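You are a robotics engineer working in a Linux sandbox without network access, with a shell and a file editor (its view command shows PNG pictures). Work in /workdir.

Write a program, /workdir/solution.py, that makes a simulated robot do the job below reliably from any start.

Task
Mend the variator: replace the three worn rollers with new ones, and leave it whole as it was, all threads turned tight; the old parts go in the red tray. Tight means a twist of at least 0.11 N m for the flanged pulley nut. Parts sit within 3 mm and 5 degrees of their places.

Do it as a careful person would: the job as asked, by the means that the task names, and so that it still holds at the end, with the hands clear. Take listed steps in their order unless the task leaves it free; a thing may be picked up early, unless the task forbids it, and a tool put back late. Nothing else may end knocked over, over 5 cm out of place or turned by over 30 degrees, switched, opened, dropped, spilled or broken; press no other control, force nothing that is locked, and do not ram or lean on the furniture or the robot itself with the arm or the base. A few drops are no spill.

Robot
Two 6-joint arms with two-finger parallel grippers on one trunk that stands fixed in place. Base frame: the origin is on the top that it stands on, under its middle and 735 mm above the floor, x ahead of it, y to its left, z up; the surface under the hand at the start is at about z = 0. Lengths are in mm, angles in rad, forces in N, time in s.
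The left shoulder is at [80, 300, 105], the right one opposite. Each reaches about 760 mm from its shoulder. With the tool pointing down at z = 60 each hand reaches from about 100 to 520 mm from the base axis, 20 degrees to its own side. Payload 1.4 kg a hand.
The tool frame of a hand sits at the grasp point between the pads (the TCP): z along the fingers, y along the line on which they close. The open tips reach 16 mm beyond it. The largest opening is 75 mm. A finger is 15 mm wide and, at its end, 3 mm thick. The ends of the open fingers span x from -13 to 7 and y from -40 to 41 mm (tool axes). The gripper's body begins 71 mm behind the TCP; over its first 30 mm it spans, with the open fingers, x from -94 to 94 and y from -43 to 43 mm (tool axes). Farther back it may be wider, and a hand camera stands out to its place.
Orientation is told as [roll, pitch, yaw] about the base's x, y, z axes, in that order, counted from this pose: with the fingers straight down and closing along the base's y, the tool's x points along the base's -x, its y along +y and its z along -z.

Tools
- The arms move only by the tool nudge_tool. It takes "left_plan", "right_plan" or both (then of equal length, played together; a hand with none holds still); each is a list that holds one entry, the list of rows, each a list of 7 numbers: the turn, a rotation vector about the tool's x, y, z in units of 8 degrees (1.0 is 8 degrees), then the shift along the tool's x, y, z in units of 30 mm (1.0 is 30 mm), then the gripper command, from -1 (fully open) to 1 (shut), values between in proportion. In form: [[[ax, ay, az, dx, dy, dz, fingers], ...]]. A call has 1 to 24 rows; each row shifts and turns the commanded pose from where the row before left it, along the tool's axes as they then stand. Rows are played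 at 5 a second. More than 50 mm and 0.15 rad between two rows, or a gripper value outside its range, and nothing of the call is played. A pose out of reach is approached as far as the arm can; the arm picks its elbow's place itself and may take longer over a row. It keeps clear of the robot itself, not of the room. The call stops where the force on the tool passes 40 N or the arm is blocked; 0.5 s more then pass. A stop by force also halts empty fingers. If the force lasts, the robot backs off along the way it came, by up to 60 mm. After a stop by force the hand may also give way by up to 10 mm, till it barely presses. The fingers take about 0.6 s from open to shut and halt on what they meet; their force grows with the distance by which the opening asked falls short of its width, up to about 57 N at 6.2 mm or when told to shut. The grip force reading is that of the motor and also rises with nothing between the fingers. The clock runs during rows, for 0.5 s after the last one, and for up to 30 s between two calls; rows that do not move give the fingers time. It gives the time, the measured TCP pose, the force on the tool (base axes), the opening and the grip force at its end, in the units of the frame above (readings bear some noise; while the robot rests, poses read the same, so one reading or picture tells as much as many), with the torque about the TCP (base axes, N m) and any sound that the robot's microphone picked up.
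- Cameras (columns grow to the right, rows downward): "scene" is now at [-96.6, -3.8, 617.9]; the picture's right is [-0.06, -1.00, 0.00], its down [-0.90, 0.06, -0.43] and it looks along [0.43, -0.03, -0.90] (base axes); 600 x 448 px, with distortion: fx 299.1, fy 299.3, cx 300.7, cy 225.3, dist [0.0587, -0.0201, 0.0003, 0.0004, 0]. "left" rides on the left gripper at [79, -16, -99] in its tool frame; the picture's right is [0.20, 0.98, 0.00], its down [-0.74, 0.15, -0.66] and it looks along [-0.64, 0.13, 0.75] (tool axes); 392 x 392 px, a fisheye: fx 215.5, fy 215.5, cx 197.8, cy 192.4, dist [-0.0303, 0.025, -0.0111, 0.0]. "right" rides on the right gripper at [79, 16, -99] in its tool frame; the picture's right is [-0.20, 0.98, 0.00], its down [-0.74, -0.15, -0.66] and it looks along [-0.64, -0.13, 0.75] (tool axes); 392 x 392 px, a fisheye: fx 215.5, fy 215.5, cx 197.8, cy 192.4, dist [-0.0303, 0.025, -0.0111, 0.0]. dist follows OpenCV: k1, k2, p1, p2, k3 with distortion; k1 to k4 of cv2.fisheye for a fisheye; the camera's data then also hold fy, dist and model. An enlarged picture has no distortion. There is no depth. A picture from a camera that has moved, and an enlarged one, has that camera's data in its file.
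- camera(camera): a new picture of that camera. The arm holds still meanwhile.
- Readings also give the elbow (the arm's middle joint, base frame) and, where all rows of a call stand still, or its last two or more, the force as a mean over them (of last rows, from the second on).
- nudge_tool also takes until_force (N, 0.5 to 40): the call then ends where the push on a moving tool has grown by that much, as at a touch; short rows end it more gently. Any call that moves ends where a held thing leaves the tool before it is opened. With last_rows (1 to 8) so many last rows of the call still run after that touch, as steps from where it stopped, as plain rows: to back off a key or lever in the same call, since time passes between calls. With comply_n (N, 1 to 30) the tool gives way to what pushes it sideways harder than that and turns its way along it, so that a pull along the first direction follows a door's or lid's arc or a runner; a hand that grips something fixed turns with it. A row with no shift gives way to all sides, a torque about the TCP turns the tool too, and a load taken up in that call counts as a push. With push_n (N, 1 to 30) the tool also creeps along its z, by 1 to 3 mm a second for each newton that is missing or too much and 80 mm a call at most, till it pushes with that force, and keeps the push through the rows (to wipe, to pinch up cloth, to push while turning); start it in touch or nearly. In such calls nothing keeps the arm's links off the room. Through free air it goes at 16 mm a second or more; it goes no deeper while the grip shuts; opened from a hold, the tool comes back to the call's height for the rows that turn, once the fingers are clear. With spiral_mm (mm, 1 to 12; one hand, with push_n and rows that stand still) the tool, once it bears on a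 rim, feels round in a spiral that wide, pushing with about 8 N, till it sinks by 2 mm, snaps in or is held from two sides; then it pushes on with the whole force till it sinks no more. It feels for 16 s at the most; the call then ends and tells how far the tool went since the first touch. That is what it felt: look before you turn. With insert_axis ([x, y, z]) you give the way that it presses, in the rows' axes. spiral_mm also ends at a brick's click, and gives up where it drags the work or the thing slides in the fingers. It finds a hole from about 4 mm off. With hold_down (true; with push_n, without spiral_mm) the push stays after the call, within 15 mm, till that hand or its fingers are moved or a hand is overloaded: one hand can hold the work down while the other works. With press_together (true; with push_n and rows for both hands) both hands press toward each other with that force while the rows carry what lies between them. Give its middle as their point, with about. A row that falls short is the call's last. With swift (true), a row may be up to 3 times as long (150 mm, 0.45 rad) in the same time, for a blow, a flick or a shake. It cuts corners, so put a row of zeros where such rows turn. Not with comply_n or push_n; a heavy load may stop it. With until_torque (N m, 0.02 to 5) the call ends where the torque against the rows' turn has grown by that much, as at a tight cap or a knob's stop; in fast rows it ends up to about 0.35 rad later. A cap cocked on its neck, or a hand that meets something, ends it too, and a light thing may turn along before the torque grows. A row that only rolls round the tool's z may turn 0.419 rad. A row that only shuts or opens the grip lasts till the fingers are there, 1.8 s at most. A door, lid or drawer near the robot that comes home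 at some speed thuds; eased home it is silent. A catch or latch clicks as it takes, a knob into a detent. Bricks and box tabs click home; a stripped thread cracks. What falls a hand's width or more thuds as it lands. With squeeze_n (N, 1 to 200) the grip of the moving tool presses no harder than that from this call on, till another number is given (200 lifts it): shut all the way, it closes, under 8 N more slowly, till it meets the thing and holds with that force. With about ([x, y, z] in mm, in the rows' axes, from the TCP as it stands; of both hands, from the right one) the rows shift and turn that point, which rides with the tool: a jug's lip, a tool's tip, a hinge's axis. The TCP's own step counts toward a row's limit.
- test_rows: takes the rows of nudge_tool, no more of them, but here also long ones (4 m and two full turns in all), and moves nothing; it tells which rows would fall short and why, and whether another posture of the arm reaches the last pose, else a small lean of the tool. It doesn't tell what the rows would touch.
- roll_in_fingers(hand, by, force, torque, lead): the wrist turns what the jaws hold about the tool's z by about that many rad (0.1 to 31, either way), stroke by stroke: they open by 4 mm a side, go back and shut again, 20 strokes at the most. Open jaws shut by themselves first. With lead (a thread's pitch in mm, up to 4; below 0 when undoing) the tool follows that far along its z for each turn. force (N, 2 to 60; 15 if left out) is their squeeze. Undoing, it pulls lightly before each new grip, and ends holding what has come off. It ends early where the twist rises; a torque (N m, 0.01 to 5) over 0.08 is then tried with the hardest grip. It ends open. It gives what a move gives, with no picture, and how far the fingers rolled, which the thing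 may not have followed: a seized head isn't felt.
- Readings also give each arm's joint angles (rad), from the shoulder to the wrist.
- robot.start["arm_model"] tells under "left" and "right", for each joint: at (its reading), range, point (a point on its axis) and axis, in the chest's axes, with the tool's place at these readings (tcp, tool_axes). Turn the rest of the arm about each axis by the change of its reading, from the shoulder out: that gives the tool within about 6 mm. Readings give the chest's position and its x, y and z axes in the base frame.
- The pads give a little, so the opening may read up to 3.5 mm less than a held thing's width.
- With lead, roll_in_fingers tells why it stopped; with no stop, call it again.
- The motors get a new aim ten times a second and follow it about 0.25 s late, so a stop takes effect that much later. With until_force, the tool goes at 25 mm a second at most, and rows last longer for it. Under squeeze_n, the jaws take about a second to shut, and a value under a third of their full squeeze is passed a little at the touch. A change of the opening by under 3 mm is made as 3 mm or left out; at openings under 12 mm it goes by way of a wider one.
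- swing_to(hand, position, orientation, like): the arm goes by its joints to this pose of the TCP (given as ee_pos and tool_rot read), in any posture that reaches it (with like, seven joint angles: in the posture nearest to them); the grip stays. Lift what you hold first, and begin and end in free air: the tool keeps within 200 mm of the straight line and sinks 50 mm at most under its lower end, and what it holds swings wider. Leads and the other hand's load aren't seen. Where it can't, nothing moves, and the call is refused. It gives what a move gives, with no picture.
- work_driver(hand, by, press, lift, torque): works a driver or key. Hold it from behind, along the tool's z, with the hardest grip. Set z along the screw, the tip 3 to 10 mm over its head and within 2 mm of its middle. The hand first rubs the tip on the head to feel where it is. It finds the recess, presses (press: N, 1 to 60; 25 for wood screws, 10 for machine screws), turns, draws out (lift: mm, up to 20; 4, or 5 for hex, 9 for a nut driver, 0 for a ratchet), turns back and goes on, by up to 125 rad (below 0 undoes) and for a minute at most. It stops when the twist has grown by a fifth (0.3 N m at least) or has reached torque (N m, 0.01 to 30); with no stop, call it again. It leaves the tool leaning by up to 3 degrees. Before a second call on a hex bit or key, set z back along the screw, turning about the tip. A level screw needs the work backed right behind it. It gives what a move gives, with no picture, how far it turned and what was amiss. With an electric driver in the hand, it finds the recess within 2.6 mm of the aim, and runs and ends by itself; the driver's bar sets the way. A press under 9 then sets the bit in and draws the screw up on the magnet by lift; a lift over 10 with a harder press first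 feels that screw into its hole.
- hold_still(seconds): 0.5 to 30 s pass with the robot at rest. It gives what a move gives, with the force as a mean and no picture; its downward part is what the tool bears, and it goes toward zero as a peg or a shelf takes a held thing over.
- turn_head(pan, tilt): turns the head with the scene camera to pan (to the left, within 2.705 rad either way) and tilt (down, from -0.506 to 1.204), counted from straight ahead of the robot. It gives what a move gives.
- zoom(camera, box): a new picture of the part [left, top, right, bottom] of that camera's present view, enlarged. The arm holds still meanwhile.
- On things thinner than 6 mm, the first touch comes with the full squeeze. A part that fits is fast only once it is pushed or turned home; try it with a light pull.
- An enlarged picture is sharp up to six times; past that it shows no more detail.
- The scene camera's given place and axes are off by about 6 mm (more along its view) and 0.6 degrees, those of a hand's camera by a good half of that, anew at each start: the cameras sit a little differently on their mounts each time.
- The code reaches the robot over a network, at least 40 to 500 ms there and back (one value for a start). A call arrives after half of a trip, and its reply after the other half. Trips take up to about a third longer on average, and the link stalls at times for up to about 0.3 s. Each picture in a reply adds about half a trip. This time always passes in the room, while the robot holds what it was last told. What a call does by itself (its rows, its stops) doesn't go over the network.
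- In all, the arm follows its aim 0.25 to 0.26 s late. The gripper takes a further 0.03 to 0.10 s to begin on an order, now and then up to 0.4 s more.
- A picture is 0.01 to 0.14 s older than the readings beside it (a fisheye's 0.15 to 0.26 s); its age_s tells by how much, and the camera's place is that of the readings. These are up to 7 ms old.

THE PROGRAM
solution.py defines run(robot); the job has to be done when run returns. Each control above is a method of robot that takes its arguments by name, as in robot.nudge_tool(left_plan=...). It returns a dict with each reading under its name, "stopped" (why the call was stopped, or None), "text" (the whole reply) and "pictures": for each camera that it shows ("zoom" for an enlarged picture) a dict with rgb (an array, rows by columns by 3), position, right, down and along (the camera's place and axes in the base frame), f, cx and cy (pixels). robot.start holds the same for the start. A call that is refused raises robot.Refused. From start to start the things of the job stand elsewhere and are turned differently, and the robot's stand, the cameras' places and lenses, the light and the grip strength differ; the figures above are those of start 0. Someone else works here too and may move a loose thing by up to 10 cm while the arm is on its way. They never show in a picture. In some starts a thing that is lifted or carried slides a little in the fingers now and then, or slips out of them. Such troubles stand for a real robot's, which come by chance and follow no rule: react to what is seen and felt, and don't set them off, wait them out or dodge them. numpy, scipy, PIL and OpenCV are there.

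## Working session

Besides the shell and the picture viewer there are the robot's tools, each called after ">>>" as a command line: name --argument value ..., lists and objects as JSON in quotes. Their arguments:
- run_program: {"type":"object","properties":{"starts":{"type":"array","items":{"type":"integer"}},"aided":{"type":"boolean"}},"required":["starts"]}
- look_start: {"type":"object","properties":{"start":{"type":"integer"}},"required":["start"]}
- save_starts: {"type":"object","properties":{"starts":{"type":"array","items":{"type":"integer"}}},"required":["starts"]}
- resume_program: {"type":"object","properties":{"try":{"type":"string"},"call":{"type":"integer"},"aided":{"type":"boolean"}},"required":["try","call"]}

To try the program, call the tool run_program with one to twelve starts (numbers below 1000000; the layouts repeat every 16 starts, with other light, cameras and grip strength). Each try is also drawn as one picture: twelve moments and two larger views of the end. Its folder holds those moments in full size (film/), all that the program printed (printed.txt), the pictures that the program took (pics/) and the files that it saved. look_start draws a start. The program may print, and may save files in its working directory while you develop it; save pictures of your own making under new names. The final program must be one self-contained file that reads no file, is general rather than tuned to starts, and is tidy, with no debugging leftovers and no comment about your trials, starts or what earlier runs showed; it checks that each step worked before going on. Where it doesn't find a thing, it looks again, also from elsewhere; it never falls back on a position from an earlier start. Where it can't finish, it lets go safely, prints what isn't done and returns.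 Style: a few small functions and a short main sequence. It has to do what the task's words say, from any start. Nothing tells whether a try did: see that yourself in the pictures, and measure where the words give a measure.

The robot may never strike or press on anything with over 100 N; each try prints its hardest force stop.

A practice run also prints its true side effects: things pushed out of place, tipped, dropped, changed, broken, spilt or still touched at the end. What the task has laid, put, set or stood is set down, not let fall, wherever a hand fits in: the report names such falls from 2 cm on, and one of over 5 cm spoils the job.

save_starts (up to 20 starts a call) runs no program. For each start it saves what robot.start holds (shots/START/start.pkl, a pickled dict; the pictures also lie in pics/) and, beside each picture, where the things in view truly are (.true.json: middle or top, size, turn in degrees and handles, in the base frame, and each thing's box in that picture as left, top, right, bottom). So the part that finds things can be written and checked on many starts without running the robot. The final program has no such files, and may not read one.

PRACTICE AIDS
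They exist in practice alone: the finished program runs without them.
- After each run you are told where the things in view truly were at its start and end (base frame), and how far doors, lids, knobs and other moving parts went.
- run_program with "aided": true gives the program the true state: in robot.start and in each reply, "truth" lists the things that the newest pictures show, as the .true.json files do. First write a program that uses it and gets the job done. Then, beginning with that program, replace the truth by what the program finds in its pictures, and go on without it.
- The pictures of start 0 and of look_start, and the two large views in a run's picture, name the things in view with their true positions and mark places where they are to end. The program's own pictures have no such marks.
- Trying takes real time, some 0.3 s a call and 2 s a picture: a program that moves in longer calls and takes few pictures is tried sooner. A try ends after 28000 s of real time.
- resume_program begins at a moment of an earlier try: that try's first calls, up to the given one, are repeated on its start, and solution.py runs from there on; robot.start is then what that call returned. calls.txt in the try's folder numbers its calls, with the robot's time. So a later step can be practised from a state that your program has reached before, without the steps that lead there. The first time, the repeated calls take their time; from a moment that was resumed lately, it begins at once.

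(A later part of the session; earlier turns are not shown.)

```bash
cd /workdir && cat src/e_job.py src/f_rollers.py src/g_main.py
```

```text
# ---------------------------------------------------------------- the nut and the ramp plate

Part = namedtuple('Part', 'name shape radius height grip width opening period')
THE_NUT = Part('nut', NUT, 13.6, 14, 4.5, 18.3, 32, np.pi / 3)
THE_PLATE = Part('ramp plate', PLATE, 47.6, 24, 14.5, 27.8, 44, 2 * np.pi / 3)


def turns_of(part, T):
    return [T @ upright((0, 0, 0), angle) for angle in np.arange(-0.5, 0.5, 0.1 if part is THE_NUT else 0.04) * part.period]


def measure_held(hand, shape, radius, held):
    """The pose of a held thing in the tool's frame, given where it was."""
    hand.held = []
    return np.linalg.inv(hand.pose) @ hand.locate(shape, radius, [hand.pose @ held], spread(*[1.2] * 3, *[0.035] * 3))


def park(bench, part, held, near):
    """Sets the held part down on the bare table."""
    hand = bench.main
    bench.survey()
    for spot in bench.free_spots(part.radius, near)[:60]:
        for angle in (0, 0.8, -0.8, 1.5, -1.5):
            G = hand_pose(spot + part.grip * UP, hand.bearing(spot) + angle)
            if not bench.crowding(place(G, hand_points(part.opening, 20))) and hand.allows(G):
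                G = moved(G, spot - (G @ held)[:3, 3])
                bench.parked[part.name] = G @ held
                return set_down(hand, G, part.opening)
    raise Trouble(f'there is no room for the {part.name}')


def set_down(hand, G, opening):
    hand.travel(moved(G, 22 * UP))
    hand.go(moved(G, 8 * UP))
    hand.lower(moved(G, -1 * UP))
    hand.open_to(opening)
    hand.lift(30)


def fetch(bench, part, grips):
    """Picks the parked part up by the first of the grips, in its own frame, that can be reached. Gives its pose in the hand."""
    hand, T = bench.use(bench.main), bench.parked[part.name]
    hand.open_to(part.opening)
    grip = next((grip for grip in grips if hand.allows(T @ grip)), None)
    if grip is None:
        raise Trouble(f'the {part.name} is out of reach')
    hand.travel(moved(T @ grip, 45 * UP))
    T = hand.locate(part.shape, part.radius, turns_of(part, T), spread(4, 4, 2, 0.015, 0.015, 0.04))
    hand.go(moved(upright(T[:3, 3], heading(T[:3, 0])) @ grip, 14 * UP), 2)
    T = hand.locate(part.shape, part.radius, [T], spread(1, 1, 1, 0.01, 0.01, 0.02))
    hand.go(upright(T[:3, 3], heading(T[:3, 0])) @ grip, 1)
    hand.take(part.width)
    hand.lift(30)
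    return measure_held(hand, part.shape, part.radius, np.linalg.inv(grip))


def put_over_shaft(bench, part, held, seat, entry):
    """Lowers the held part over the shaft from the entry's height to its seat. Gives its pose in the hand."""
    hand = bench.main
    outline = np.vstack([drum(part.radius, 0, 6), drum(14, part.height)])
    hand.travel(moved(seat, (SHAFT_Z + 8 - seat[2, 3]) * UP) @ np.linalg.inv(held))
    for _ in range(5):
        held = measure_held(hand, part.shape, part.radius, held)
        hand.held = [place(held, outline)]
        for height, near in ((entry + 7, 1.5), (entry + 4, 0.7)):
            bench.sight(hand)
            hand.go(moved(seat, (height - seat[2, 3]) * UP) @ np.linalg.inv(held), near)
        if hand.lower(seat @ np.linalg.inv(held)):
            return held
        hand.lift(entry + 8 - (hand.pose @ held)[2, 3])
    raise Trouble(f'the {part.name} does not go over the shaft')


def see_nut(bench, height):
    bench.sight(bench.main)
    guesses = turns_of(THE_NUT, upright(bench.axis + height * UP))
    return bench.main.locate(NUT, 16, guesses, spread(0.5, 0.5, 1.5, 0.01, 0.01, 0.06))


def nut_grip(bench, height, yaw):
    return hand_pose(bench.axis + (height + THE_NUT.grip) * UP, yaw)


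def grip_nut(bench, nut, way):
    """Turns the open hand back round the nut and grips two flats. Gives the hand's yaw."""
    hand = bench.main
    middle = hand.bearing(bench.axis)
    now = middle + wrap(heading(hand.pose[:3, 1]) - np.pi / 2 - middle)
    first = middle - 1.35 * way
    first += wrap(heading(nut[:3, 0]) - first, np.pi / 3)
    level = hand.pose[2, 3] - TIP - THE_NUT.grip
    level = level if level > nut[2, 3] + 5 else nut[2, 3]
    count = int(abs(first - now) / 0.137) + 2
    hand.follow([hand.pose] + [nut_grip(bench, level, yaw) for yaw in np.linspace(now, first, count)[1:]])
    hand.go(nut_grip(bench, nut[2, 3], first), 1.2)
    hand.take(THE_NUT.width)
    return first


def turn_nut(bench, nut, first, way, **options):
    """Turns the gripped nut as far as the wrist goes, up (way 1) or down (-1). Gives its pose and why it stopped."""
    hand = bench.main
    by = hand.bearing(bench.axis) + way * np.pi / 2 - first
    parts = np.linspace(0, by, int(abs(by) / 0.137) + 2)
    stopped = hand.follow([nut_grip(bench, nut[2, 3] + part * PITCH / (2 * np.pi), first + part) for part in parts], **options)
    by += wrap(heading(hand.pose[:3, 1]) - np.pi / 2 - first - by)
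    return upright(nut[:3, 3] + by * PITCH / (2 * np.pi) * UP, first + by), stopped


def take_off_nut(bench):
    hand = bench.use(bench.main)
    hand.open_to(THE_NUT.opening)
    hand.travel(nut_grip(bench, NUT_Z + 20, hand.bearing(bench.axis) - 1.35))
    nut = see_nut(bench, NUT_Z)
    for stroke in range(24):
        nut, _ = turn_nut(bench, nut, grip_nut(bench, nut, 1), 1)
        if nut[2, 3] > NUT_Z + 7:
            before = hand.pose
            hand.lift(5)
            if hand.pose[2, 3] > before[2, 3] + 2.5:
                hand.lift(20, 5)
                held = measure_held(hand, NUT, 16, np.linalg.inv(before) @ nut)
                return park(bench, THE_NUT, held, hand.home[:3, 3] * [0.6, 1, 0])
            hand.follow([moved(before, 5 * UP), before])
        hand.open_to(THE_NUT.opening)
        if stroke % 4 == 0:
            nut = see_nut(bench, nut[2, 3])
    raise Trouble('the nut does not come off')


def hub_grips(bench):
    """Ways to hold the plate's hub on the variator, the one that lifts it highest first."""
    hand = bench.main
    grips = [hand_pose(bench.axis + (PLATE_Z + THE_PLATE.grip) * UP, hand.bearing(bench.axis) + angle)
             for angle in (1.4, -1.4, 1, -1, 0.5, -0.5, 0)]
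    return [G for G in grips if hand.reaches(G, moved(G, 32 * UP))]


def take_off_plate(bench):
    hand, G = bench.use(bench.main), hub_grips(bench)[0]
    hand.open_to(THE_PLATE.opening)
    hand.travel(moved(G, 32 * UP))
    for height in (12, 0):
        bench.sight(hand)
        hand.go(moved(G, height * UP), 1.2)
    hand.take(THE_PLATE.width)
    held = np.linalg.inv(hand.pose) @ upright(bench.axis + PLATE_Z * UP)
    hand.lift(32, 4)
    bench.shape = [*BODY, *SHAFT]
    park(bench, THE_PLATE, held, (120, 0.45 * hand.home[1, 3]))


def put_on_plate(bench):
    hand, seat = bench.use(bench.main), upright(bench.axis, bench.posts)
    bench.parked[THE_PLATE.name] = bench.parked[THE_PLATE.name] @ upright((0, 0, 0), bench.posts)
    held = fetch(bench, THE_PLATE, [np.linalg.inv(moved(seat, PLATE_Z * UP)) @ G for G in hub_grips(bench)])
    put_over_shaft(bench, THE_PLATE, held, moved(seat, PLATE_Z * UP), SHAFT_Z - 10)
    hand.open_to(THE_PLATE.opening)
    bench.shape = COVERED
    hand.lift(30)


def put_on_nut(bench):
    hand = bench.use(bench.main)
    T = bench.parked[THE_NUT.name]
    yaws = sorted(np.arange(6) * np.pi / 3, key=lambda yaw: abs(wrap(heading(T[:3, 0]) + yaw - hand.bearing(T[:3, 3]))))
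    held = fetch(bench, THE_NUT, [hand_pose(THE_NUT.grip * UP, yaw) for yaw in yaws])
    first = hand.bearing(bench.axis) + np.pi / 2
    seat = upright(bench.axis, heading((hand_pose((0, 0, 0), first) @ held)[:3, 0]))
    held = put_over_shaft(bench, THE_NUT, held, moved(seat, (NUT_Z + 8) * UP), SHAFT_Z)
    nut = hand.pose @ held
    for stroke in range(24):
        near = nut[2, 3] < NUT_Z + 1.5
        nut, tight = turn_nut(bench, nut, first, -1, **(dict(swing=0.05, until_torque=0.25) if near else {}))
        hand.open_to(THE_NUT.opening)
        if tight:
            return hand.lift(25)
        if stroke % 4 == 1 or near:
            nut = see_nut(bench, nut[2, 3])
        first = grip_nut(bench, nut, -1)
    raise Trouble('the nut does not get tight')


# ---------------------------------------------------------------- the rollers

ENDS, GIRTH = 14.4, 19.3


def find_posts(bench, view):
    """How the sheave is turned, from its channels' walls and its three guide posts."""
    def best(shape, angles):
        return max(angles, key=lambda angle: view.scores(shape, upright(bench.axis, angle), gap=1.5)[0])

    walls = best(RIBS, np.radians(np.arange(0, 60, 0.4)))
    return bench.posts + wrap(best(POSTS, (walls, walls + np.pi / 3)) - bench.posts, 2 * np.pi / 3)


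def read_channels(bench):
    """What the head sees in the six channels: which hold a 'new' roller, a 'worn' one or 'none'."""
    bench.rest(*bench.hands)
    view = head_view(bench.robot, bench.eye, bench.axis + drum(62, 55, 100, sides=8))
    bench.posts = find_posts(bench, view)
    channels = dict(new=[], worn=[], none=[])
    for k in range(6):
        points = place(bench.channel(k), grid(np.arange(-5, 6), np.arange(-5, 6), [7]))
        points = points[view.shows(points, [bench.axis + part[0] for part in SHAFT])]
        green, blue = (np.median(view.share(colour, points)) for colour in ('green', 'blue'))
        channels['new' if green > 0.25 else 'worn' if blue < -0.15 else 'none'].append(k)
    return channels


def channel_grip(bench, hand, k):
    """The best pose, in the channel's frame, in which this hand can hold a roller by its ends there, or None."""
    frame, ways = bench.channel(k), []
    shut, wide = hand_points(15, 6), hand_points(22, 6)
    for pitch, flip in grid(np.radians(np.arange(-28, 29, 4)), (0, np.pi)):
        grip = hand_pose((0, 0, 0), flip, pitch, short=2 + 5 * abs(np.tan(pitch)))
        room = min(bench.clearance(place(frame @ grip, shut)), 1.5 + bench.clearance(place(frame @ grip, wide)), 3.5)
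        ways.append((2 * abs(pitch) - room, grip))
    for cost, grip in sorted(ways, key=lambda way: way[0]):
        if cost < 0 and hand.reaches(frame @ grip, moved(frame @ grip, 24 * UP), slack=0.05):
            return grip
    return None


def enter_channel(bench, hand, k, grip):
    """Brings the hand from outside and above down to its grip in the channel. Tells whether it got there."""
    hand.travel(bench.channel(k) @ pose([6, 0, 32]) @ grip)
    for height, near in ((22, 2), (14.5, 0.8)):
        bench.sight(hand)
        hand.go(bench.channel(k) @ pose(height * UP) @ grip, near)
    return hand.lower(bench.channel(k) @ grip)


def leave_channel(bench, hand, k):
    hand.lift(16, 6)
    hand.follow([hand.pose, hand.leaned(moved(hand.pose, 16 * UP + 6 * bench.channel(k)[:3, 0]))], 8)


def drop_in_tray(bench, hand, spot):
    """Lays the held roller down in the tray, near the spot or wherever the tray is now."""
    pitch = next(pitch for pitch in np.arange(0, -0.8, -0.1) if hand.reaches(hand_pose(spot + 50 * UP, hand.bearing(spot), pitch)))
    hand.travel(hand_pose(spot + 110 * UP, hand.bearing(spot), pitch))
    points = cells(spot - 170, spot + 170, 14)
    spot, room = tray_spot(hand.look(points[::8, ::8].reshape(-1, 3)), points)
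    if room < 22:
        raise Mishap('the tray is not where it was')
    G = hand_pose([*spot[:2], 15], hand.bearing(spot), pitch, short=2)
    hand.follow([hand.pose, moved(G, 35 * UP)])
    hand.go(G)
    hand.open_to(26)
    hand.lift(40, 15)


def take_out_worn_rollers(bench):
    for _ in range(8):
        worn = read_channels(bench)['worn']
        if not worn:
            return
        spot, room = tray_spot(bench.survey(), bench.table + 14 * UP)
        hand = bench.use(min(bench.hands, key=lambda hand: apart(hand.pivots[0], spot)))
        for k in worn:
            hand.open_to(22)
            enter_channel(bench, hand, k, channel_grip(bench, hand, k))
            hand.take(ENDS, 30)
            hand.held = [drum(12, TIP - 9, TIP + 13)]
            leave_channel(bench, hand, k)
            drop_in_tray(bench, hand, spot)
    raise Trouble('worn rollers are left in the variator')


def stands(T):
    return abs(T[2, 2]) > 0.7


def along_sight(view, point, sigma):
    """The covariance of a roller's pose that is doubtful mostly in its distance from the camera."""
    ray = (point - view.camera[:3, 3]) / np.linalg.norm(point - view.camera[:3, 3])
    doubt = spread(1.5, 1.5, 1.5, 0.04, 0.04, 0.15)
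    doubt[:3, :3] += sigma ** 2 * np.outer(ray, ray)
    return doubt


def inspect_roller(bench, hand, spot):
    """Looks down on the spot and gives the pose of the loose roller that lies or stands nearest to it."""
    hand.travel(hand.aloft(hand_pose(spot, hand.bearing(spot))))
    for radius in (45, 130):
        view = hand.look(spot + drum(radius, 0, sides=8))
        for at in sorted(green_spots(view, bench.variator), key=lambda at: apart(at, spot))[:2]:
            guesses = [upright(at)] + [upright(at, yaw) @ LYING for yaw in np.radians(np.arange(0, 180, 15))]
            T, _, met = view.find(roller, guesses, along_sight(view, at, 6), tries=8)
            if met > 0.5:
                return T
    raise Mishap('no roller is where the head saw one')


def roller_grips(bench, T, takers):
    """Ways to grip a loose roller, the best first: (hand, the tool's pose, width). Takers can put it straight in."""
    points, upper, ways = np.vstack([hand_points(34), hand_points(15)]), hand_points(34, 22), []
    yaws = np.arange(12) * np.pi / 6 if stands(T) else heading(T[:3, 2]) - np.pi / 2 + np.arange(4) * np.pi / 2
    for k, yaw in enumerate(yaws):
        width = GIRTH if stands(T) or k % 2 else ENDS
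        for pitch, lean in grid(np.radians([0, 6, -6, 12, -12, 20, -20, 27, -27, 38, -38]), np.radians([0, 8, -8, 16, -16])):
            G = hand_pose(T[:3, 3], yaw, pitch, lean, 1.5 if width == ENDS else -2)
            if bench.clearance(place(G, points)) > 8 and place(G, points)[:, 2].min() > 1 and place(G, upper)[:, 2].min() > 10:
                cost = (0 if stands(T) and abs(pitch) > 0.6 else 0.7 + abs(pitch)) + 2 * abs(lean)
                cost += 30 * bench.crowding(place(G, upper))
                ways += [(cost + (width == GIRTH) + (hand not in takers) + apart(hand.pivots[0], T[:3, 3]) / 1500
                          + 0.02 * abs(wrap(yaw - hand.bearing(T[:3, 3]))), hand, G, width)
                         for hand in bench.hands if apart(hand.pivots[0], T[:3, 3]) < 520]
    return [way[1:] for way in sorted(ways, key=lambda way: way[0])]


def pick_roller(bench, T, takers):
    """Picks up the loose roller at T. Gives the hand, the roller's pose in it, and the width by which it is held."""
    for hand, G, width in roller_grips(bench, T, takers):
        if hand.reaches(G, moved(G, 20 * UP)) and bench.use(hand).allows(G):
            break
    else:
        raise Mishap('a new roller is out of reach')
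    hand.open_to(width + 14)
    hand.travel(moved(G, 38 * UP))
    for height, doubt in ((16, spread(3, 3, 2.5, 0.04, 0.04, 0.12)), (0, spread(1, 1, 1.2, 0.04, 0.04, 0.05))):
        seen = hand.locate(roller, 14, [T], doubt)
        yaw = 0 if stands(T) else wrap(heading(seen[:3, 2]) - heading(T[:3, 2]), np.pi)
        G, T = upright(seen[:3, 3], yaw) @ pose(-T[:3, 3]) @ G, seen
        hand.go(moved(G, height * UP), 2 if height else 1.2)
    hand.take(width, 30)
    held = np.linalg.inv(hand.pose) @ T
    hand.lift(25)
    if width == ENDS:
        held = pose(held[:3, 3] * [1, 0, 1]) @ LYING
    return hand, measure_held(hand, roller, 14, held), width


def lay_aside(bench, hand, held, takers):
    """Lays the held roller where it can be taken by its ends; a standing one is tipped over if the grip allows."""
    now = hand.pose
    pitch = -np.arcsin(now[2, 0] / np.hypot(now[2, 0], now[2, 2]))
    if stands(now @ held) and abs(pitch) > 0.5:
        pitch -= np.sign(pitch) * np.radians(66)
    points, upper = hand_points(34), hand_points(34, 15)
    for spot in bench.free_spots(14, (140, 0.4 * hand.home[1, 3]))[:150]:
        if not any(taker.reaches(hand_pose(spot + 30 * UP, taker.bearing(spot))) for taker in takers):
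            continue
        for angle in (0, 0.8, -0.8, 1.5, -1.5):
            G = hand_pose(spot, hand.bearing(spot) + angle, pitch)
            G = moved(G, np.r_[spot[:2] - (G @ held)[:2, 3], 1.5 - place(G @ held, drum(10, -7, 7))[:, 2].min()])
            if not bench.crowding(place(G, upper)) and bench.clearance(place(G, points)) > 15 and hand.allows(G):
                return set_down(hand, G, 34)
    raise Trouble('there is no room to lay a roller down')


def seat_roller(bench, hand, held, k):
    """Puts the held roller into the channel."""
    grip = channel_grip(bench, hand, k)
    grip = moved(grip, [1, 0, 0] - (grip @ held)[:3, 3])
    grip = moved(grip, max(0, 1 - place(grip, hand_points(15))[:, 2].min()) * UP)
    hand.held = [place(held, drum(10.5, -8, 8))]
    for _ in range(4):
        if enter_channel(bench, hand, k, grip):
            hand.open_to(22)
            return leave_channel(bench, hand, k)
        leave_channel(bench, hand, k)
    raise Trouble('a new roller does not go into its channel')


def put_in_new_rollers(bench):
    for _ in range(14):
        empty = read_channels(bench)['none']
        if not empty:
            return
        spots = green_spots(bench.survey(), bench.variator)
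        if not spots:
            raise Trouble('a new roller was not found')
        takers = [hand for hand in bench.hands if any(channel_grip(bench, hand, k) is not None for k in empty)]
        hand = bench.use(min(bench.hands, key=lambda hand: apart(hand.pivots[0], spots[0]) - 120 * (hand in takers)))
        hand, held, width = pick_roller(bench, inspect_roller(bench, hand, spots[0]), takers)
        if width == ENDS and hand in takers:
            seat_roller(bench, hand, held, next(k for k in empty if channel_grip(bench, hand, k) is not None))
        else:
            lay_aside(bench, hand, held, takers)
    raise Trouble('a channel is left without a new roller')


# ---------------------------------------------------------------- the job

STEPS = [(take_off_nut, 'take the nut off'), (take_off_plate, 'take the ramp plate off'),
         (take_out_worn_rollers, 'lay the worn rollers in the tray'), (put_in_new_rollers, 'put the new rollers in'),
         (put_on_plate, 'put the ramp plate on'), (put_on_nut, 'screw the nut tight')]


def persist(bench, step, tries=6):
    """Does the step, and starts it anew after a mishap."""
    for _ in range(tries):
        try:
            return step(bench)
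        except Mishap as mishap:
            print(f'Trying again: {mishap}.')
    raise Trouble('it went wrong too often')


def run(robot):
    left = list(STEPS)
    try:
        bench = Bench(robot)
        while left:
            persist(bench, left[0][0])
            left.pop(0)
        bench.rest(*bench.hands)
        print('The variator is mended.')
    except (Trouble, robot.Refused) as trouble:
        print(f'Stopped: {trouble}. Not done: {", ".join(words for _, words in left)}.')
```

```bash
cd /workdir && cat dev/dv.py dev/devsol.py dev/sv.py dev/ed.py dev/build.py; ls runs
```

```text
"""dev helpers on top of core"""
from core import *
import pickle
np.set_printoptions(precision=2,suppress=True,linewidth=200)
def logs(run): return pickle.load(open(f'/workdir/runs/{run}/log.pkl','rb'))
def readpose(r,side): return pose(r[side+'_ee_pos'],Rotation.from_euler('xyz',r[side+'_tool_rot']).as_matrix()@DOWN)
def zooms(run):
    last=None
    for i,(n,kw,r) in enumerate(logs(run)):
        if 'left_ee_pos' in r: last=r
        if n=='zoom': yield i,kw,r['pictures']['zoom'],last
def overlay(rgb,v,items,sc=2,gain=1.):
    im=cv2.resize(np.clip(rgb*float(gain),0,255).astype(np.uint8),None,fx=sc,fy=sc,interpolation=cv2.INTER_CUBIC)
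    k=0
    for shape,T in items:
        for P,n,c,s in v.outline(shape,T):
            col=[(255,0,0),(0,255,255),(255,255,0),(255,0,255)][k%4]; k+=1
            for u in (v.project(P)+.5)*sc-.5: cv2.circle(im,(int(round(u[0]*4)),int(round(u[1]*4))),4,col,-1,cv2.LINE_AA,2)
    return im
def tile(ims,cols,out='/workdir/pics/a.png'):
    h=max(i.shape[0] for i in ims);w=max(i.shape[1] for i in ims)
    W=np.zeros((h*((len(ims)+cols-1)//cols),w*min(cols,len(ims)),3),np.uint8)
    for k,i in enumerate(ims):
        if i.ndim==2: i=np.dstack([i]*3)
        W[k//cols*h:k//cols*h+i.shape[0],k%cols*w:k%cols*w+i.shape[1]]=i
    cv2.imwrite(out,W[...,::-1])
def six(s): return np.r_[s[:3],np.degrees(s[3:])]
class Rec:
    def __init__(s,robot): s._r=robot; s.start=robot.start; s.Refused=robot.Refused; s.log=[('start',{},robot.start)]
    def __getattr__(s,n):
        f=getattr(s._r,n)
        def g(**kw):
            r=f(**kw); s.log.append((n,kw,r)); return r
        return g
    def save(s): pickle.dump(s.log,open('log.pkl','wb'))
LOG=[]
def say(*a):
    if not LOG: LOG.append(open('dbg.txt','w'))
    print(*a,file=LOG[0],flush=True)
def show(h,tag='',ref=None):
    r=h.reply; T=h.pose; tip=place(T,[0,0,TIP])-(0 if ref is None else ref[:3,3])
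    say(tag,'t',r['time'],'tip',tip,'rpy',np.degrees(Rotation.from_matrix(T[:3,:3]@DOWN).as_euler('xyz')),'F',h.tell('ft_force'),'T',h.tell('ft_torque'),'w',h.opening,h.tell('grip_force'),'q4,6',h.joints[[3,5]],r['stopped'] or '')
def truth(r,name): return [t for t in r['truth'] if name in t['name']]
def extra(r):
    return [l for l in r['text'].split('\n') if not l.startswith(('left_','right_','chest','head pan','time','left joints','right joints','truth'))]
class Resume(Rec):
    """answers the first n calls from an earlier log, then goes live"""
    def __init__(s,robot,run,n):
        s._r=robot; s.Refused=getattr(robot,'Refused',ValueError); s.old=logs(run); s.start=s.old[0][2]; s.log=[s.old[0]]; s.n=n
    def __getattr__(s,n):
        def g(**kw):
            i=len(s.log)
            if i<=s.n:
                m,k,r=s.old[i]; assert m==n,(i,m,n); kw=k
            else: r=getattr(s._r,n)(**kw)
            s.log.append((n,kw,r)); return r
        return g
def views(run):
    out={}
    for v in pickle.load(open(f'/workdir/runs/{run}/views.pkl','rb')):
        w=View(dict(rgb=v.rgb,f=v.f,cx=v.middle[0],cy=v.middle[1]),v.camera,v.covers); w.rgb=v.rgb; out[v.call]=w
    return out
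def rect(v,T,half,z=0,res=0.15,gain=1.,ticks=10):
    """picture laid on the plane z of frame T; x up, y left"""
    n=int(2*half/res); a=half-np.arange(n)*res
    X,Y=np.meshgrid(a,a,indexing='ij'); u=v.project(place(T,np.dstack([X,Y,X*0+z]))).astype(np.float32)
    im=np.clip(cv2.remap(v.rgb,u[...,0],u[...,1],cv2.INTER_CUBIC)*float(gain),0,255).astype(np.uint8)
    if ticks:
        for x in np.arange(-(half//ticks)*ticks,half,ticks):
            for y in np.arange(-(half//ticks)*ticks,half,ticks): cv2.circle(im,(int(round((half-y)/res)),int(round((half-x)/res))),1,(255,0,0) if x and y else (0,255,255),-1)
    return im
class Shot:
    """a saved start as a robot whose zooms are cut from the one scene picture"""
    def __init__(s,k):
        import json,glob
        s.start=pickle.load(open(f'/workdir/shots/{k}/start.pkl','rb')); s.Refused=ValueError
        tr=json.load(open(glob.glob(f'/workdir/shots/{k}/pics/*scene.true.json')[0])); s.truth=tr if isinstance(tr,list) else tr['things']
    def camera(s,camera): return s.start
    def zoom(s,camera,box):
        p=s.start['pictures'][camera]; K=np.array([[p['f'],0,p['cx']],[0,p['fy'],p['cy']],[0,0,1]]); z=600/(box[2]-box[0])
        N=np.array([[p['f']*z,0,(p['cx']-box[0]+.5)*z-.5],[0,p['f']*z,(p['cy']-box[1]+.5)*z-.5],[0,0,1]])
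        m=cv2.initUndistortRectifyMap(K,np.array(p['dist'],float),None,N,(600,448),cv2.CV_32FC1)
        return dict(pictures=dict(zoom=dict(p,rgb=cv2.remap(p['rgb'],*m,cv2.INTER_CUBIC),f=N[0,0],cx=N[0,2],cy=N[1,2])))
import core,traceback,time as _time
VIEWS=[]
def trace(robot):
    """logs what the hands do; keeps all views"""
    H=core.Hand
    def wrapm(cls,name,after):
        old=getattr(cls,name)
        def f(s,*a,**k):
            try: r=old(s,*a,**k)
            except core.Mishap as e: say('   !!',name,e); raise
            after(s,r,a,k); return r
        setattr(cls,name,f)
    n=lambda: len(robot.log)-1
    def state(h):
        T=h.pose; return f"#{n()} t{h.reply['time']:.0f} {h.side[0]} tip{place(T,[0,0,TIP]).round(1)} rpy{np.degrees(Rotation.from_matrix(T[:3,:3]@DOWN).as_euler('xyz')).round(1)} F{h.tell('ft_force').round(0)} Tz{h.tell('ft_torque')[2]} w{h.opening} {h.reply['stopped'] or ''}"
    c0=H.call
    def call(s,name,**k):
        try: return c0(s,name,**k)
        finally:
            snd=[l for l in s.reply['text'].split('\n') if 'sound' in l.lower() or 'heard' in l.lower()]
            say('     ',state(s),len(list(k.values())[0][0]) if name=='nudge_tool' else name,{a:b for a,b in k.items() if 'plan' not in a} or '',snd or '')
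    H.call=call
    wrapm(H,'go',lambda s,r,a,k: say('    go',k or '',a[1:] or '','miss',six(s.miss)))
    wrapm(H,'locate',lambda s,r,a,k: say(f'    locate #{n()} met {s.met:.2f} at',r[:3,3],'z',r[:3,2],'yaw %.1f'%np.degrees(heading(r[:3,0])),'shift',six(step_to(a[2][0],r))))
    s0=H.sight
    def sight(s,*a,**k):
        b=s.pose; r=s0(s,*a,**k); say(f'    sight #{n()} met {s.met:.2f} jump',six(step_to(b@pose([0,0,TIP]),s.pose@pose([0,0,TIP])))); return r
    H.sight=sight
    wrapm(H,'lower',lambda s,r,a,k: say('    lower',r,'miss',six(s.miss)))
    wrapm(H,'take',lambda s,r,a,k:0)
    i0=core.View.__init__
    def init(s,picture,camera,covers=()):
        i0(s,picture,camera,covers); s.rgb=picture['rgb']; s.call=n(); VIEWS.append(s); [v.__dict__.pop('colours',0) for v in VIEWS[:-5]]
    core.View.__init__=init
    import types
    for name,f in list(vars(core).items()):
        if isinstance(f,types.FunctionType) and f.__code__.co_varnames[:1]==('bench',) and name not in('in_channel','nut_grip','channel_grip','hub_grips','persist'):
            def g(*a,_f=f,_n=name,**k):
                say(f'> {_n} #{n()}'); r=_f(*a,**k)
                if _n in('read_channels',): say('  =',r,'posts',np.degrees(a[0].posts).round(1))
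                elif isinstance(r,np.ndarray) and r.shape==(4,4): say(f'  {_n} =',r[:3,3],'z',r[:3,2])
                elif isinstance(r,float): say(f'  {_n} = {r:.2f}')
                return r
            setattr(core,name,g)
    core.STEPS[:]=[(getattr(core,f.__name__),w) for f,w in core.STEPS]
def slim(r):
    r=dict(r); r.pop('text',0) if 0 else 0; return r
def finish(robot):
    robot.save(); say('cpu',_time.process_time())
    import shutil; shutil.copy(core.__file__,'core.py')
    for v in VIEWS: v.__dict__.pop('colours',0)
    pickle.dump(VIEWS,open('views.pkl','wb'))
def dev_run(robot,go=None,resume=None):
    robot=Resume(robot,*resume) if resume else Rec(robot); trace(robot)
    try: (go or core.run)(robot)
    except Exception: say(traceback.format_exc()); print(traceback.format_exc()[-600:])
    finally: finish(robot)
def vws(run):
    out={}
    for v in pickle.load(open(f'/workdir/runs/{run}/views.pkl','rb')):
        w=View(dict(rgb=v.rgb,f=v.f,cx=v.middle[0],cy=v.middle[1]),v.camera,v.covers); w.rgb=v.rgb; out[v.call]=w
    return out
def label(im,t):
    im=np.ascontiguousarray(im); cv2.putText(im,str(t),(4,16),cv2.FONT_HERSHEY_SIMPLEX,.55,(255,255,0),1,cv2.LINE_AA); return im
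import sys; sys.path.insert(0,'/workdir/dev')
import dv
def run(robot):
    dv.dev_run(robot)
"""sv.py RUN cols call...: shows views"""
from dv import *
import sys,glob
run=glob.glob(f'/workdir/runs/{sys.argv[1]}*')[0].split('/')[-1]; V=vws(run)
if len(sys.argv)<3: print(list(V)); sys.exit()
tile([label(np.clip(V[int(c)].rgb*min(2.,230/np.percentile(V[int(c)].rgb,99)),0,255).astype(np.uint8),c) for c in sys.argv[3:]],int(sys.argv[2]))
import os; os.chdir('/workdir')
def sub(p,a,b,new):
    s=open(p).read(); i=s.index(a); j=s.index(b,i) if b else len(s); open(p,'w').write(s[:i]+new+s[j:])
def rep(p,a,b):
    s=open(p).read(); assert a in s,a; open(p,'w').write(s.replace(a,b))
A,B,C,D,E,F,G=sorted(__import__('glob').glob('src/[a-g]_*.py'))
import glob
src=''.join(open(f).read() for f in sorted(glob.glob('/workdir/src/[a-z]_*.py')))
open('/workdir/dev/core.py','w').write(src)
002_start1
003_start0
004_start0
005_start0
006_start0
006_start2
007_start0
008_start0
009_start0
010_start9
011_start9
012_start1
013_start1
014_start1
015_start1
015_start2
016_start2
016_start5
017_start1
017_start13
017_start2
017_start5
```

```bash
cd /workdir && python3 dev/build.py && cp dev/devsol.py solution.py && du -sh runs/017_start1 && ls -la runs/017_start1 | head -20 && free -m && df -h /workdir | tail -1
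```

```text
109M	runs/017_start1
total 89076
drwxr-xr-x  4 agent agent     4096 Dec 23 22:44 .
drwxr-xr-x 24 agent agent     4096 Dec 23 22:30 ..
-rw-r--r--  1 agent agent     8308 Jan  1  1970 calls.txt
-rw-r--r--  1 agent agent    54589 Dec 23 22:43 core.py
-rw-r--r--  1 agent agent    43160 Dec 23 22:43 dbg.txt
drwxr-xr-x  2 agent agent     4096 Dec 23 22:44 film
-rw-r--r--  1 agent agent  1360664 Jan  1  1970 film.png
-rw-r--r--  1 agent agent 46892172 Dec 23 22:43 log.pkl
drwxr-xr-x  2 agent agent     4096 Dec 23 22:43 pics
-rw-r--r--  1 agent agent       24 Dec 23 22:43 printed.txt
-rw-r--r--  1 agent agent       94 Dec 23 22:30 solution.py
-rw-r--r--  1 agent agent 42800948 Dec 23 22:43 views.pkl
               total        used        free      shared  buff/cache   available
Mem:            3984         239        3829          13          80        3745
Swap:              0           0           0
/dev/vda        252G  2.4G   79G   3% /
```

>>> run_program --starts '[0,9,12,7,14,3]' --aided true

```text
start 0: the program ran to its end; ended at 613 s after 283 calls; force stops 0; side effects: roller is still touched; picture: runs/018_start0/film.png
truly, at the start (base frame, mm): finned sheave middle [225.0, 30.0, 33.0], turned -90.0 degrees; sliding sheave middle [225.0, 30.0, 67.0], turned -90.0 degrees; green roller middle [348.0, 93.0, 10.0], turned -156.0 degrees; green roller middle [339.0, 137.0, 8.0], turned 68.0 degrees; green roller middle [65.0, 63.0, 10.0], turned 146.0 degrees; dark ramp plate middle [224.0, 30.0, 89.0], turned -90.0 degrees; flanged pulley nut middle [225.0, 30.0, 108.0], turned -90.0 degrees; red tray top [290.0, -164.0, 4.0], turned -83.0 degrees; new spark plug middle [310.0, 310.0, 39.0], turned -90.0 degrees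; red plug boot middle [312.0, 360.0, 40.0], turned 0.0 degrees; tall head nut middle [320.0, 410.0, 32.0], turned -90.0 degrees; thick head washer middle [235.0, 310.0, 27.0], turned -90.0 degrees; tall head nut middle [275.0, 410.0, 32.0], turned -90.0 degrees; thick head washer middle [235.0, 360.0, 27.0], turned -90.0 degrees; tall head nut middle [320.0, 460.0, 32.0], turned -90.0 degrees; wooden peg board middle [250.0, 385.0, 15.0], turned -90.0 degrees
truly, at the end (base frame, mm): finned sheave middle [225.0, 30.0, 33.0], turned -90.0 degrees; steel boss middle [225.0, 30.0, 65.0], turned -90.0 degrees; sliding sheave middle [225.0, 30.0, 67.0], turned -89.0 degrees; green roller middle [251.0, 45.0, 70.0], turned -149.0 degrees; green roller middle [251.0, 15.0, 70.0], turned -30.0 degrees; green roller middle [406.0, -291.0, 119.0], turned 89.0 degrees; green roller middle [225.0, 60.0, 70.0], turned 91.0 degrees; green roller middle [199.0, 45.0, 70.0], turned 151.0 degrees; green roller middle [199.0, 15.0, 70.0], turned -149.0 degrees; dark ramp plate middle [103.0, 142.0, 12.0], turned 174.0 degrees; flanged pulley nut middle [379.0, 248.0, 7.0], turned 21.0 degrees; worn roller middle [251.0, -142.0, 14.0], turned -141.0 degrees; worn roller middle [267.0, -171.0, 14.0], turned 33.0 degrees; worn roller middle [313.0, -187.0, 14.0], turned 25.0 degrees; red tray top [290.0, -164.0, 4.0], turned -83.0 degrees; new spark plug middle [310.0, 310.0, 39.0], turned -90.0 degrees
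Trying again: the right arm was stopped: stopped in row 13 (right hand): the arm was blocked (upper arm on something outside); the commanded pose is now the measured one.
Stopped: a new roller was not found. Not done: put the new rollers in, put the ramp plate on, screw the nut tight.

start 9: the program ran to its end; ended at 903 s after 454 calls; force stops 0; side effects: none; picture: runs/018_start9/film.png
truly, at the start (base frame, mm): finned sheave middle [225.0, 30.0, 33.0], turned -90.0 degrees; sliding sheave middle [225.0, 30.0, 67.0], turned -90.0 degrees; green roller middle [320.0, 115.0, 10.0], turned 18.0 degrees; green roller middle [253.0, 269.0, 8.0], turned 23.0 degrees; green roller middle [75.0, 16.0, 10.0], turned -168.0 degrees; dark ramp plate middle [224.0, 30.0, 89.0], turned -90.0 degrees; flanged pulley nut middle [225.0, 30.0, 108.0], turned -90.0 degrees; red tray top [281.0, -165.0, 4.0], turned -117.0 degrees; new spark plug middle [310.0, 310.0, 39.0], turned -90.0 degrees; red plug boot middle [312.0, 360.0, 40.0], turned 0.0 degrees; tall head nut middle [320.0, 410.0, 32.0], turned -90.0 degrees; thick head washer middle [235.0, 310.0, 27.0], turned -90.0 degrees; tall head nut middle [275.0, 410.0, 32.0], turned -90.0 degrees; thick head washer middle [235.0, 360.0, 27.0], turned -90.0 degrees; tall head nut middle [320.0, 460.0, 32.0], turned -90.0 degrees; wooden peg board middle [250.0, 385.0, 15.0], turned -90.0 degrees
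truly, at the end (base frame, mm): finned sheave middle [225.0, 30.0, 33.0], turned -90.0 degrees; steel boss middle [225.0, 30.0, 65.0], turned -90.0 degrees; sliding sheave middle [225.0, 30.0, 67.0], turned -90.0 degrees; green roller middle [251.0, 45.0, 70.0], turned 30.0 degrees; green roller middle [251.0, 15.0, 70.0], turned -30.0 degrees; green roller middle [96.0, -84.0, 8.0], turned 116.0 degrees; green roller middle [225.0, 60.0, 70.0], turned 90.0 degrees; green roller middle [199.0, 45.0, 70.0], turned 150.0 degrees; green roller middle [199.0, 15.0, 70.0], turned -150.0 degrees; dark ramp plate middle [72.0, 120.0, 12.0], turned 164.0 degrees; flanged pulley nut middle [338.0, 238.0, 7.0], turned 17.0 degrees; worn roller middle [263.0, -129.0, 14.0], turned -140.0 degrees; worn roller middle [268.0, -166.0, 14.0], turned 33.0 degrees; worn roller middle [305.0, -194.0, 14.0], turned 21.0 degrees; red tray top [281.0, -165.0, 4.0], turned -117.0 degrees; new spark plug middle [307.0, 312.0, 39.0], turned -91.0 degrees
Trying again: the left camera does not show the part where it should be.
Trying again: the left camera does not show the part where it should be.
Trying again: the left camera does not show the part where it should be.
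Trying again: the left camera does not show the part where it should be.
Trying again: the left camera does not show the part where it should be.
Trying again: the right arm was stopped: stopped in row 13 (right hand): the arm was blocked (upper arm on something outside); the commanded pose is now the measured one.
Stopped: it went wrong too often. Not done: put the new rollers in, put the ramp plate on, screw the nut tight.

start 12: the program ran to its end; ended at 1064 s after 509 calls; force stops 0; side effects: none; picture: runs/018_start12/film.png
truly, at the start (base frame, mm): finned sheave middle [225.0, 30.0, 33.0], turned -90.0 degrees; sliding sheave middle [225.0, 30.0, 67.0], turned -90.0 degrees; green roller middle [160.0, 253.0, 8.0], turned -138.0 degrees; green roller middle [292.0, 194.0, 20.0], turned 86.0 degrees; green roller middle [72.0, 132.0, 10.0], turned -138.0 degrees; dark ramp plate middle [224.0, 30.0, 89.0], turned -90.0 degrees; flanged pulley nut middle [225.0, 30.0, 108.0], turned -90.0 degrees; red tray top [282.0, -141.0, 4.0], turned -91.0 degrees; new spark plug middle [310.0, 310.0, 39.0], turned -90.0 degrees; red plug boot middle [312.0, 360.0, 40.0], turned 0.0 degrees; tall head nut middle [320.0, 410.0, 32.0], turned -90.0 degrees; thick head washer middle [235.0, 310.0, 27.0], turned -90.0 degrees; tall head nut middle [275.0, 410.0, 32.0], turned -90.0 degrees; thick head washer middle [235.0, 360.0, 27.0], turned -90.0 degrees; tall head nut middle [320.0, 460.0, 32.0], turned -90.0 degrees; wooden peg board middle [250.0, 385.0, 15.0], turned -90.0 degrees
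truly, at the end (base frame, mm): finned sheave middle [225.0, 30.0, 33.0], turned -90.0 degrees; steel boss middle [225.0, 30.0, 65.0], turned -90.0 degrees; sliding sheave middle [225.0, 30.0, 67.0], turned -90.0 degrees; green roller middle [124.0, 147.0, 8.0], turned 130.0 degrees; green roller middle [251.0, 15.0, 70.0], turned -30.0 degrees; green roller middle [251.0, 45.0, 70.0], turned -150.0 degrees; green roller middle [225.0, 60.0, 70.0], turned 90.0 degrees; green roller middle [199.0, 45.0, 70.0], turned -31.0 degrees; green roller middle [199.0, 15.0, 70.0], turned -150.0 degrees; dark ramp plate middle [103.0, -95.0, 12.0], turned 166.0 degrees; flanged pulley nut middle [374.0, 257.0, 7.0], turned 21.0 degrees; worn roller middle [251.0, -117.0, 14.0], turned -136.0 degrees; worn roller middle [274.0, -143.0, 14.0], turned 36.0 degrees; worn roller middle [320.0, -168.0, 14.0], turned 28.0 degrees; red tray top [282.0, -141.0, 4.0], turned -91.0 degrees; wooden roller cradle middle [251.0, 193.0, 8.0], turned -103.0 degrees
Stopped: a channel is left without a new roller. Not done: put the new rollers in, put the ramp plate on, screw the nut tight.

start 7: the program ran to its end; ended at 808 s after 407 calls; force stops 0; side effects: none; picture: runs/018_start7/film.png
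truly, at the start (base frame, mm): finned sheave middle [225.0, 30.0, 33.0], turned -90.0 degrees; sliding sheave middle [225.0, 30.0, 67.0], turned -90.0 degrees; green roller middle [79.0, 164.0, 10.0], turned -53.0 degrees; green roller middle [103.0, 27.0, 10.0], turned 88.0 degrees; green roller middle [362.0, 171.0, 10.0], turned -12.0 degrees; dark ramp plate middle [224.0, 30.0, 89.0], turned -90.0 degrees; flanged pulley nut middle [225.0, 30.0, 108.0], turned -90.0 degrees; red tray top [301.0, -142.0, 4.0], turned -107.0 degrees; new spark plug middle [310.0, 310.0, 39.0], turned -90.0 degrees; red plug boot middle [312.0, 360.0, 40.0], turned 0.0 degrees; tall head nut middle [320.0, 410.0, 32.0], turned -90.0 degrees; thick head washer middle [235.0, 310.0, 27.0], turned -90.0 degrees; tall head nut middle [275.0, 410.0, 32.0], turned -90.0 degrees; thick head washer middle [235.0, 360.0, 27.0], turned -90.0 degrees; tall head nut middle [320.0, 460.0, 32.0], turned -90.0 degrees; wooden peg board middle [250.0, 385.0, 15.0], turned -90.0 degrees
truly, at the end (base frame, mm): finned sheave middle [225.0, 30.0, 33.0], turned -89.0 degrees; sliding sheave middle [225.0, 30.0, 67.0], turned -89.0 degrees; green roller middle [251.0, 45.0, 70.0], turned 31.0 degrees; dark ramp plate middle [224.0, 30.0, 89.0], turned -89.0 degrees; flanged pulley nut middle [225.0, 30.0, 108.0], turned 52.0 degrees; worn roller middle [324.0, -123.0, 14.0], turned -145.0 degrees; worn roller middle [296.0, -147.0, 14.0], turned 33.0 degrees; worn roller middle [330.0, -177.0, 14.0], turned 23.0 degrees; red tray top [301.0, -142.0, 4.0], turned -107.0 degrees; new spark plug middle [310.0, 310.0, 39.0], turned -90.0 degrees; red plug boot middle [312.0, 360.0, 40.0], turned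 0.0 degrees; tall head nut middle [320.0, 410.0, 32.0], turned -90.0 degrees; thick head washer middle [235.0, 310.0, 27.0], turned -90.0 degrees; tall head nut middle [275.0, 410.0, 32.0], turned -90.0 degrees; thick head washer middle [235.0, 360.0, 27.0], turned -90.0 degrees; tall head nut middle [320.0, 460.0, 32.0], turned -90.0 degrees
Trying again: the left fingers shut to 25.1 mm, not 18.3.
The variator is mended.

start 14: the program ran to its end; ended at 1007 s after 415 calls; force stops 0; side effects: none; picture: runs/018_start14/film.png
truly, at the start (base frame, mm): finned sheave middle [225.0, -70.0, 33.0], turned -90.0 degrees; sliding sheave middle [225.0, -70.0, 67.0], turned -90.0 degrees; green roller middle [84.0, 17.0, 10.0], turned 18.0 degrees; green roller middle [362.0, -60.0, 10.0], turned 73.0 degrees; green roller middle [112.0, 100.0, 10.0], turned -42.0 degrees; dark ramp plate middle [224.0, -70.0, 89.0], turned -90.0 degrees; flanged pulley nut middle [225.0, -70.0, 108.0], turned -90.0 degrees; red tray top [272.0, -224.0, 4.0], turned -88.0 degrees; tall head nut middle [320.0, 310.0, 32.0], turned -90.0 degrees; red plug boot middle [312.0, 260.0, 40.0], turned 0.0 degrees; tall head nut middle [320.0, 360.0, 32.0], turned -90.0 degrees; new spark plug middle [310.0, 210.0, 39.0], turned -90.0 degrees; tall head nut middle [275.0, 310.0, 32.0], turned -90.0 degrees; tall head nut middle [275.0, 360.0, 32.0], turned -90.0 degrees; wooden peg board middle [250.0, 285.0, 15.0], turned -90.0 degrees; red tray middle [272.0, -224.0, 14.0], turned -88.0 degrees
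truly, at the end (base frame, mm): finned sheave middle [225.0, -70.0, 33.0], turned -90.0 degrees; sliding sheave middle [225.0, -70.0, 67.0], turned -90.0 degrees; dark ramp plate middle [224.0, -70.0, 89.0], turned -91.0 degrees; flanged pulley nut middle [225.0, -70.0, 108.0], turned 48.0 degrees; worn roller middle [299.0, -256.0, 14.0], turned -170.0 degrees; worn roller middle [265.0, -229.0, 14.0], turned 19.0 degrees; worn roller middle [236.0, -202.0, 14.0], turned 28.0 degrees; red tray top [272.0, -224.0, 4.0], turned -88.0 degrees; tall head nut middle [320.0, 310.0, 32.0], turned -90.0 degrees; red plug boot middle [312.0, 260.0, 40.0], turned 0.0 degrees; tall head nut middle [320.0, 360.0, 32.0], turned -90.0 degrees; tall head nut middle [275.0, 310.0, 32.0], turned -90.0 degrees; new spark plug middle [310.0, 210.0, 39.0], turned -90.0 degrees; tall head nut middle [275.0, 360.0, 32.0], turned -90.0 degrees; red tray middle [272.0, -224.0, 14.0], turned -88.0 degrees; wooden peg board middle [250.0, 285.0, 15.0], turned -90.0 degrees
The variator is mended.

start 3: the program ran to its end; ended at 672 s after 398 calls; force stops 0; side effects: roller is still touched; picture: runs/018_start3/film.png
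truly, at the start (base frame, mm): finned sheave middle [275.0, 30.0, 33.0], turned -90.0 degrees; sliding sheave middle [275.0, 30.0, 67.0], turned -90.0 degrees; green roller middle [151.0, 35.0, 10.0], turned -35.0 degrees; green roller middle [123.0, 227.0, 20.0], turned 109.0 degrees; green roller middle [387.0, 203.0, 10.0], turned 163.0 degrees; dark ramp plate middle [274.0, 30.0, 89.0], turned -90.0 degrees; flanged pulley nut middle [275.0, 30.0, 108.0], turned -90.0 degrees; red tray top [267.0, -160.0, 4.0], turned -121.0 degrees; new spark plug middle [360.0, 310.0, 39.0], turned -90.0 degrees; red plug boot middle [362.0, 360.0, 40.0], turned 0.0 degrees; thick head washer middle [285.0, 310.0, 27.0], turned -90.0 degrees; tall head nut middle [370.0, 410.0, 32.0], turned -90.0 degrees; thick head washer middle [285.0, 360.0, 27.0], turned -90.0 degrees; tall head nut middle [325.0, 410.0, 32.0], turned -90.0 degrees; wooden peg board middle [300.0, 385.0, 15.0], turned -90.0 degrees; thick head washer middle [285.0, 410.0, 27.0], turned -90.0 degrees
truly, at the end (base frame, mm): finned sheave middle [275.0, 30.0, 33.0], turned -90.0 degrees; steel boss middle [275.0, 30.0, 65.0], turned -90.0 degrees; sliding sheave middle [275.0, 30.0, 67.0], turned -90.0 degrees; green roller middle [249.0, 45.0, 70.0], turned -31.0 degrees; green roller middle [300.0, 15.0, 70.0], turned -30.0 degrees; green roller middle [124.0, 228.0, 46.0], turned 110.0 degrees; green roller middle [275.0, 59.0, 70.0], turned 90.0 degrees; green roller middle [301.0, 44.0, 70.0], turned -150.0 degrees; green roller middle [249.0, 15.0, 70.0], turned -150.0 degrees; dark ramp plate middle [123.0, -66.0, 12.0], turned 160.0 degrees; flanged pulley nut middle [307.0, 240.0, 7.0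], turned 19.0 degrees; worn roller middle [253.0, -122.0, 14.0], turned -136.0 degrees; worn roller middle [259.0, -156.0, 14.0], turned 37.0 degrees; worn roller middle [291.0, -196.0, 14.0], turned 26.0 degrees; red tray top [267.0, -160.0, 4.0], turned -121.0 degrees; wooden roller cradle middle [182.0, 178.0, 8.0], turned -89.0 degrees
Trying again: the left fingers shut to 0.0 mm, not 19.3.
Stopped: row 7 steps farther than a row can; nothing moved. Not done: put the new rollers in, put the ramp plate on, screw the nut tight.
```

```bash
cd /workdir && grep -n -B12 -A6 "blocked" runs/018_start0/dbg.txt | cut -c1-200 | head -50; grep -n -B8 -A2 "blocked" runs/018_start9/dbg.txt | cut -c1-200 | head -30
```

```text
391-      #270 t589 r tip[ 139.2 -113.6  136.7] rpy[-0.1  0.  66.5] F[-0. -1. -2.] Tz0.03 w33.1  1  
392-      #271 t594 r tip[ 143.9 -117.6   47.2] rpy[  0.2 -37.9  -0.2] F[-1.  1.  2.] Tz0.0 w33.1  19  
393-    locate #272 met 0.87 at [ 142.32 -115.28    8.63] z [-0.02 -0.    1.  ] yaw 5.2 shift [-0.52  2.5  -2.12 -0.38 -0.82 -0.17]
394-      #273 t597 r tip[ 143.6 -115.    23.4] rpy[  0.1 -37.8  -0.1] F[-0. -1.  0.] Tz-0.06 w33.1  9  
395-    go  (2,) miss [-0.05 -0.27 -0.38 -0.1  -0.18  0.03]
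396-    locate #274 met 0.78 at [ 141.89 -115.3     8.69] z [-0.02 -0.    1.  ] yaw 2.9 shift [-0.43 -0.02  0.06  0.22  0.32 -2.27]
397-      #275 t600 r tip[ 143.3 -115.7    7.1] rpy[ -0.5 -37.9   0.3] F[-0. -0. -0.] Tz0.04 w33.1  8  
398-    go  (1.2,) miss [-0.23  0.43 -0.01  0.4  -0.12 -0.02]
399-      #276 t601 r tip[ 143.2 -115.4    5.7] rpy[ -0.2 -37.9   0.1] F[ 1.  0. -0.] Tz0.0 w18.8  1 {'squeeze_n': 30} 
400-      #277 t603 r tip[ 144.  -116.2   31.5] rpy[ -0.1 -37.8   0. ] F[-0. -0. -2.] Tz-0.02 w18.8  5  
401-    locate #278 met 0.63 at [ 140.99 -115.77   34.94] z [ 0.02 -0.    1.  ] yaw 2.8 shift [-1.62  0.28  0.43 -0.21  1.9  -0.13]
402-> lay_aside #278
403:      #280 t607 r tip[ 101.3 -113.8  106.1] rpy[ -2.9 -26.6  36. ] F[-0.  1.  1.] Tz-0.05 w18.8 stopped in row 13 (right hand): the arm was blocked (upper arm on something outside); the commanded 
404-> put_in_new_rollers #280
405-> read_channels #280
406-      #281 t612 r tip[ 397.8 -293.6  114. ] rpy[1.5 0.7 0.1] F[ 0. -0.  2.] Tz-0.03 w18.8  18  
407-> find_posts #282
408-  find_posts = -1.04
409-  = {'new': [0, 1, 2, 3, 4], 'worn': [], 'none': [5]} posts -59.6
571-  find_posts = -1.05
572-  = {'new': [0, 1, 2, 3, 4], 'worn': [], 'none': [5]} posts -60.0
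573-> inspect_roller #449
574-      #450 t896 r tip[ 114.4 -100.8  137.2] rpy[ 0.4  0.5 81.7] F[-0. -1. -1.] Tz0.05 w33.9  17  
575-  inspect_roller = [ 96.92 -85.42  12.04] z [-0.   -0.02  1.  ]
576-> pick_roller #451
577-> roller_grips #451
578-      #453 t899 r tip[ 114.5 -100.7  137.3] rpy[ 0.2  0.5 81.7] F[ 0. -1. -0.] Tz0.0 w33.9  1  
579:      #454 t902 r tip[114.4 -99.6 143.4] rpy[ -2.7 -35.6  34.3] F[-0.  0. -1.] Tz-0.03 w33.9 stopped in row 13 (right hand): the arm was blocked (upper arm on something outside); the commanded pos
580-cpu 44.800045384
```

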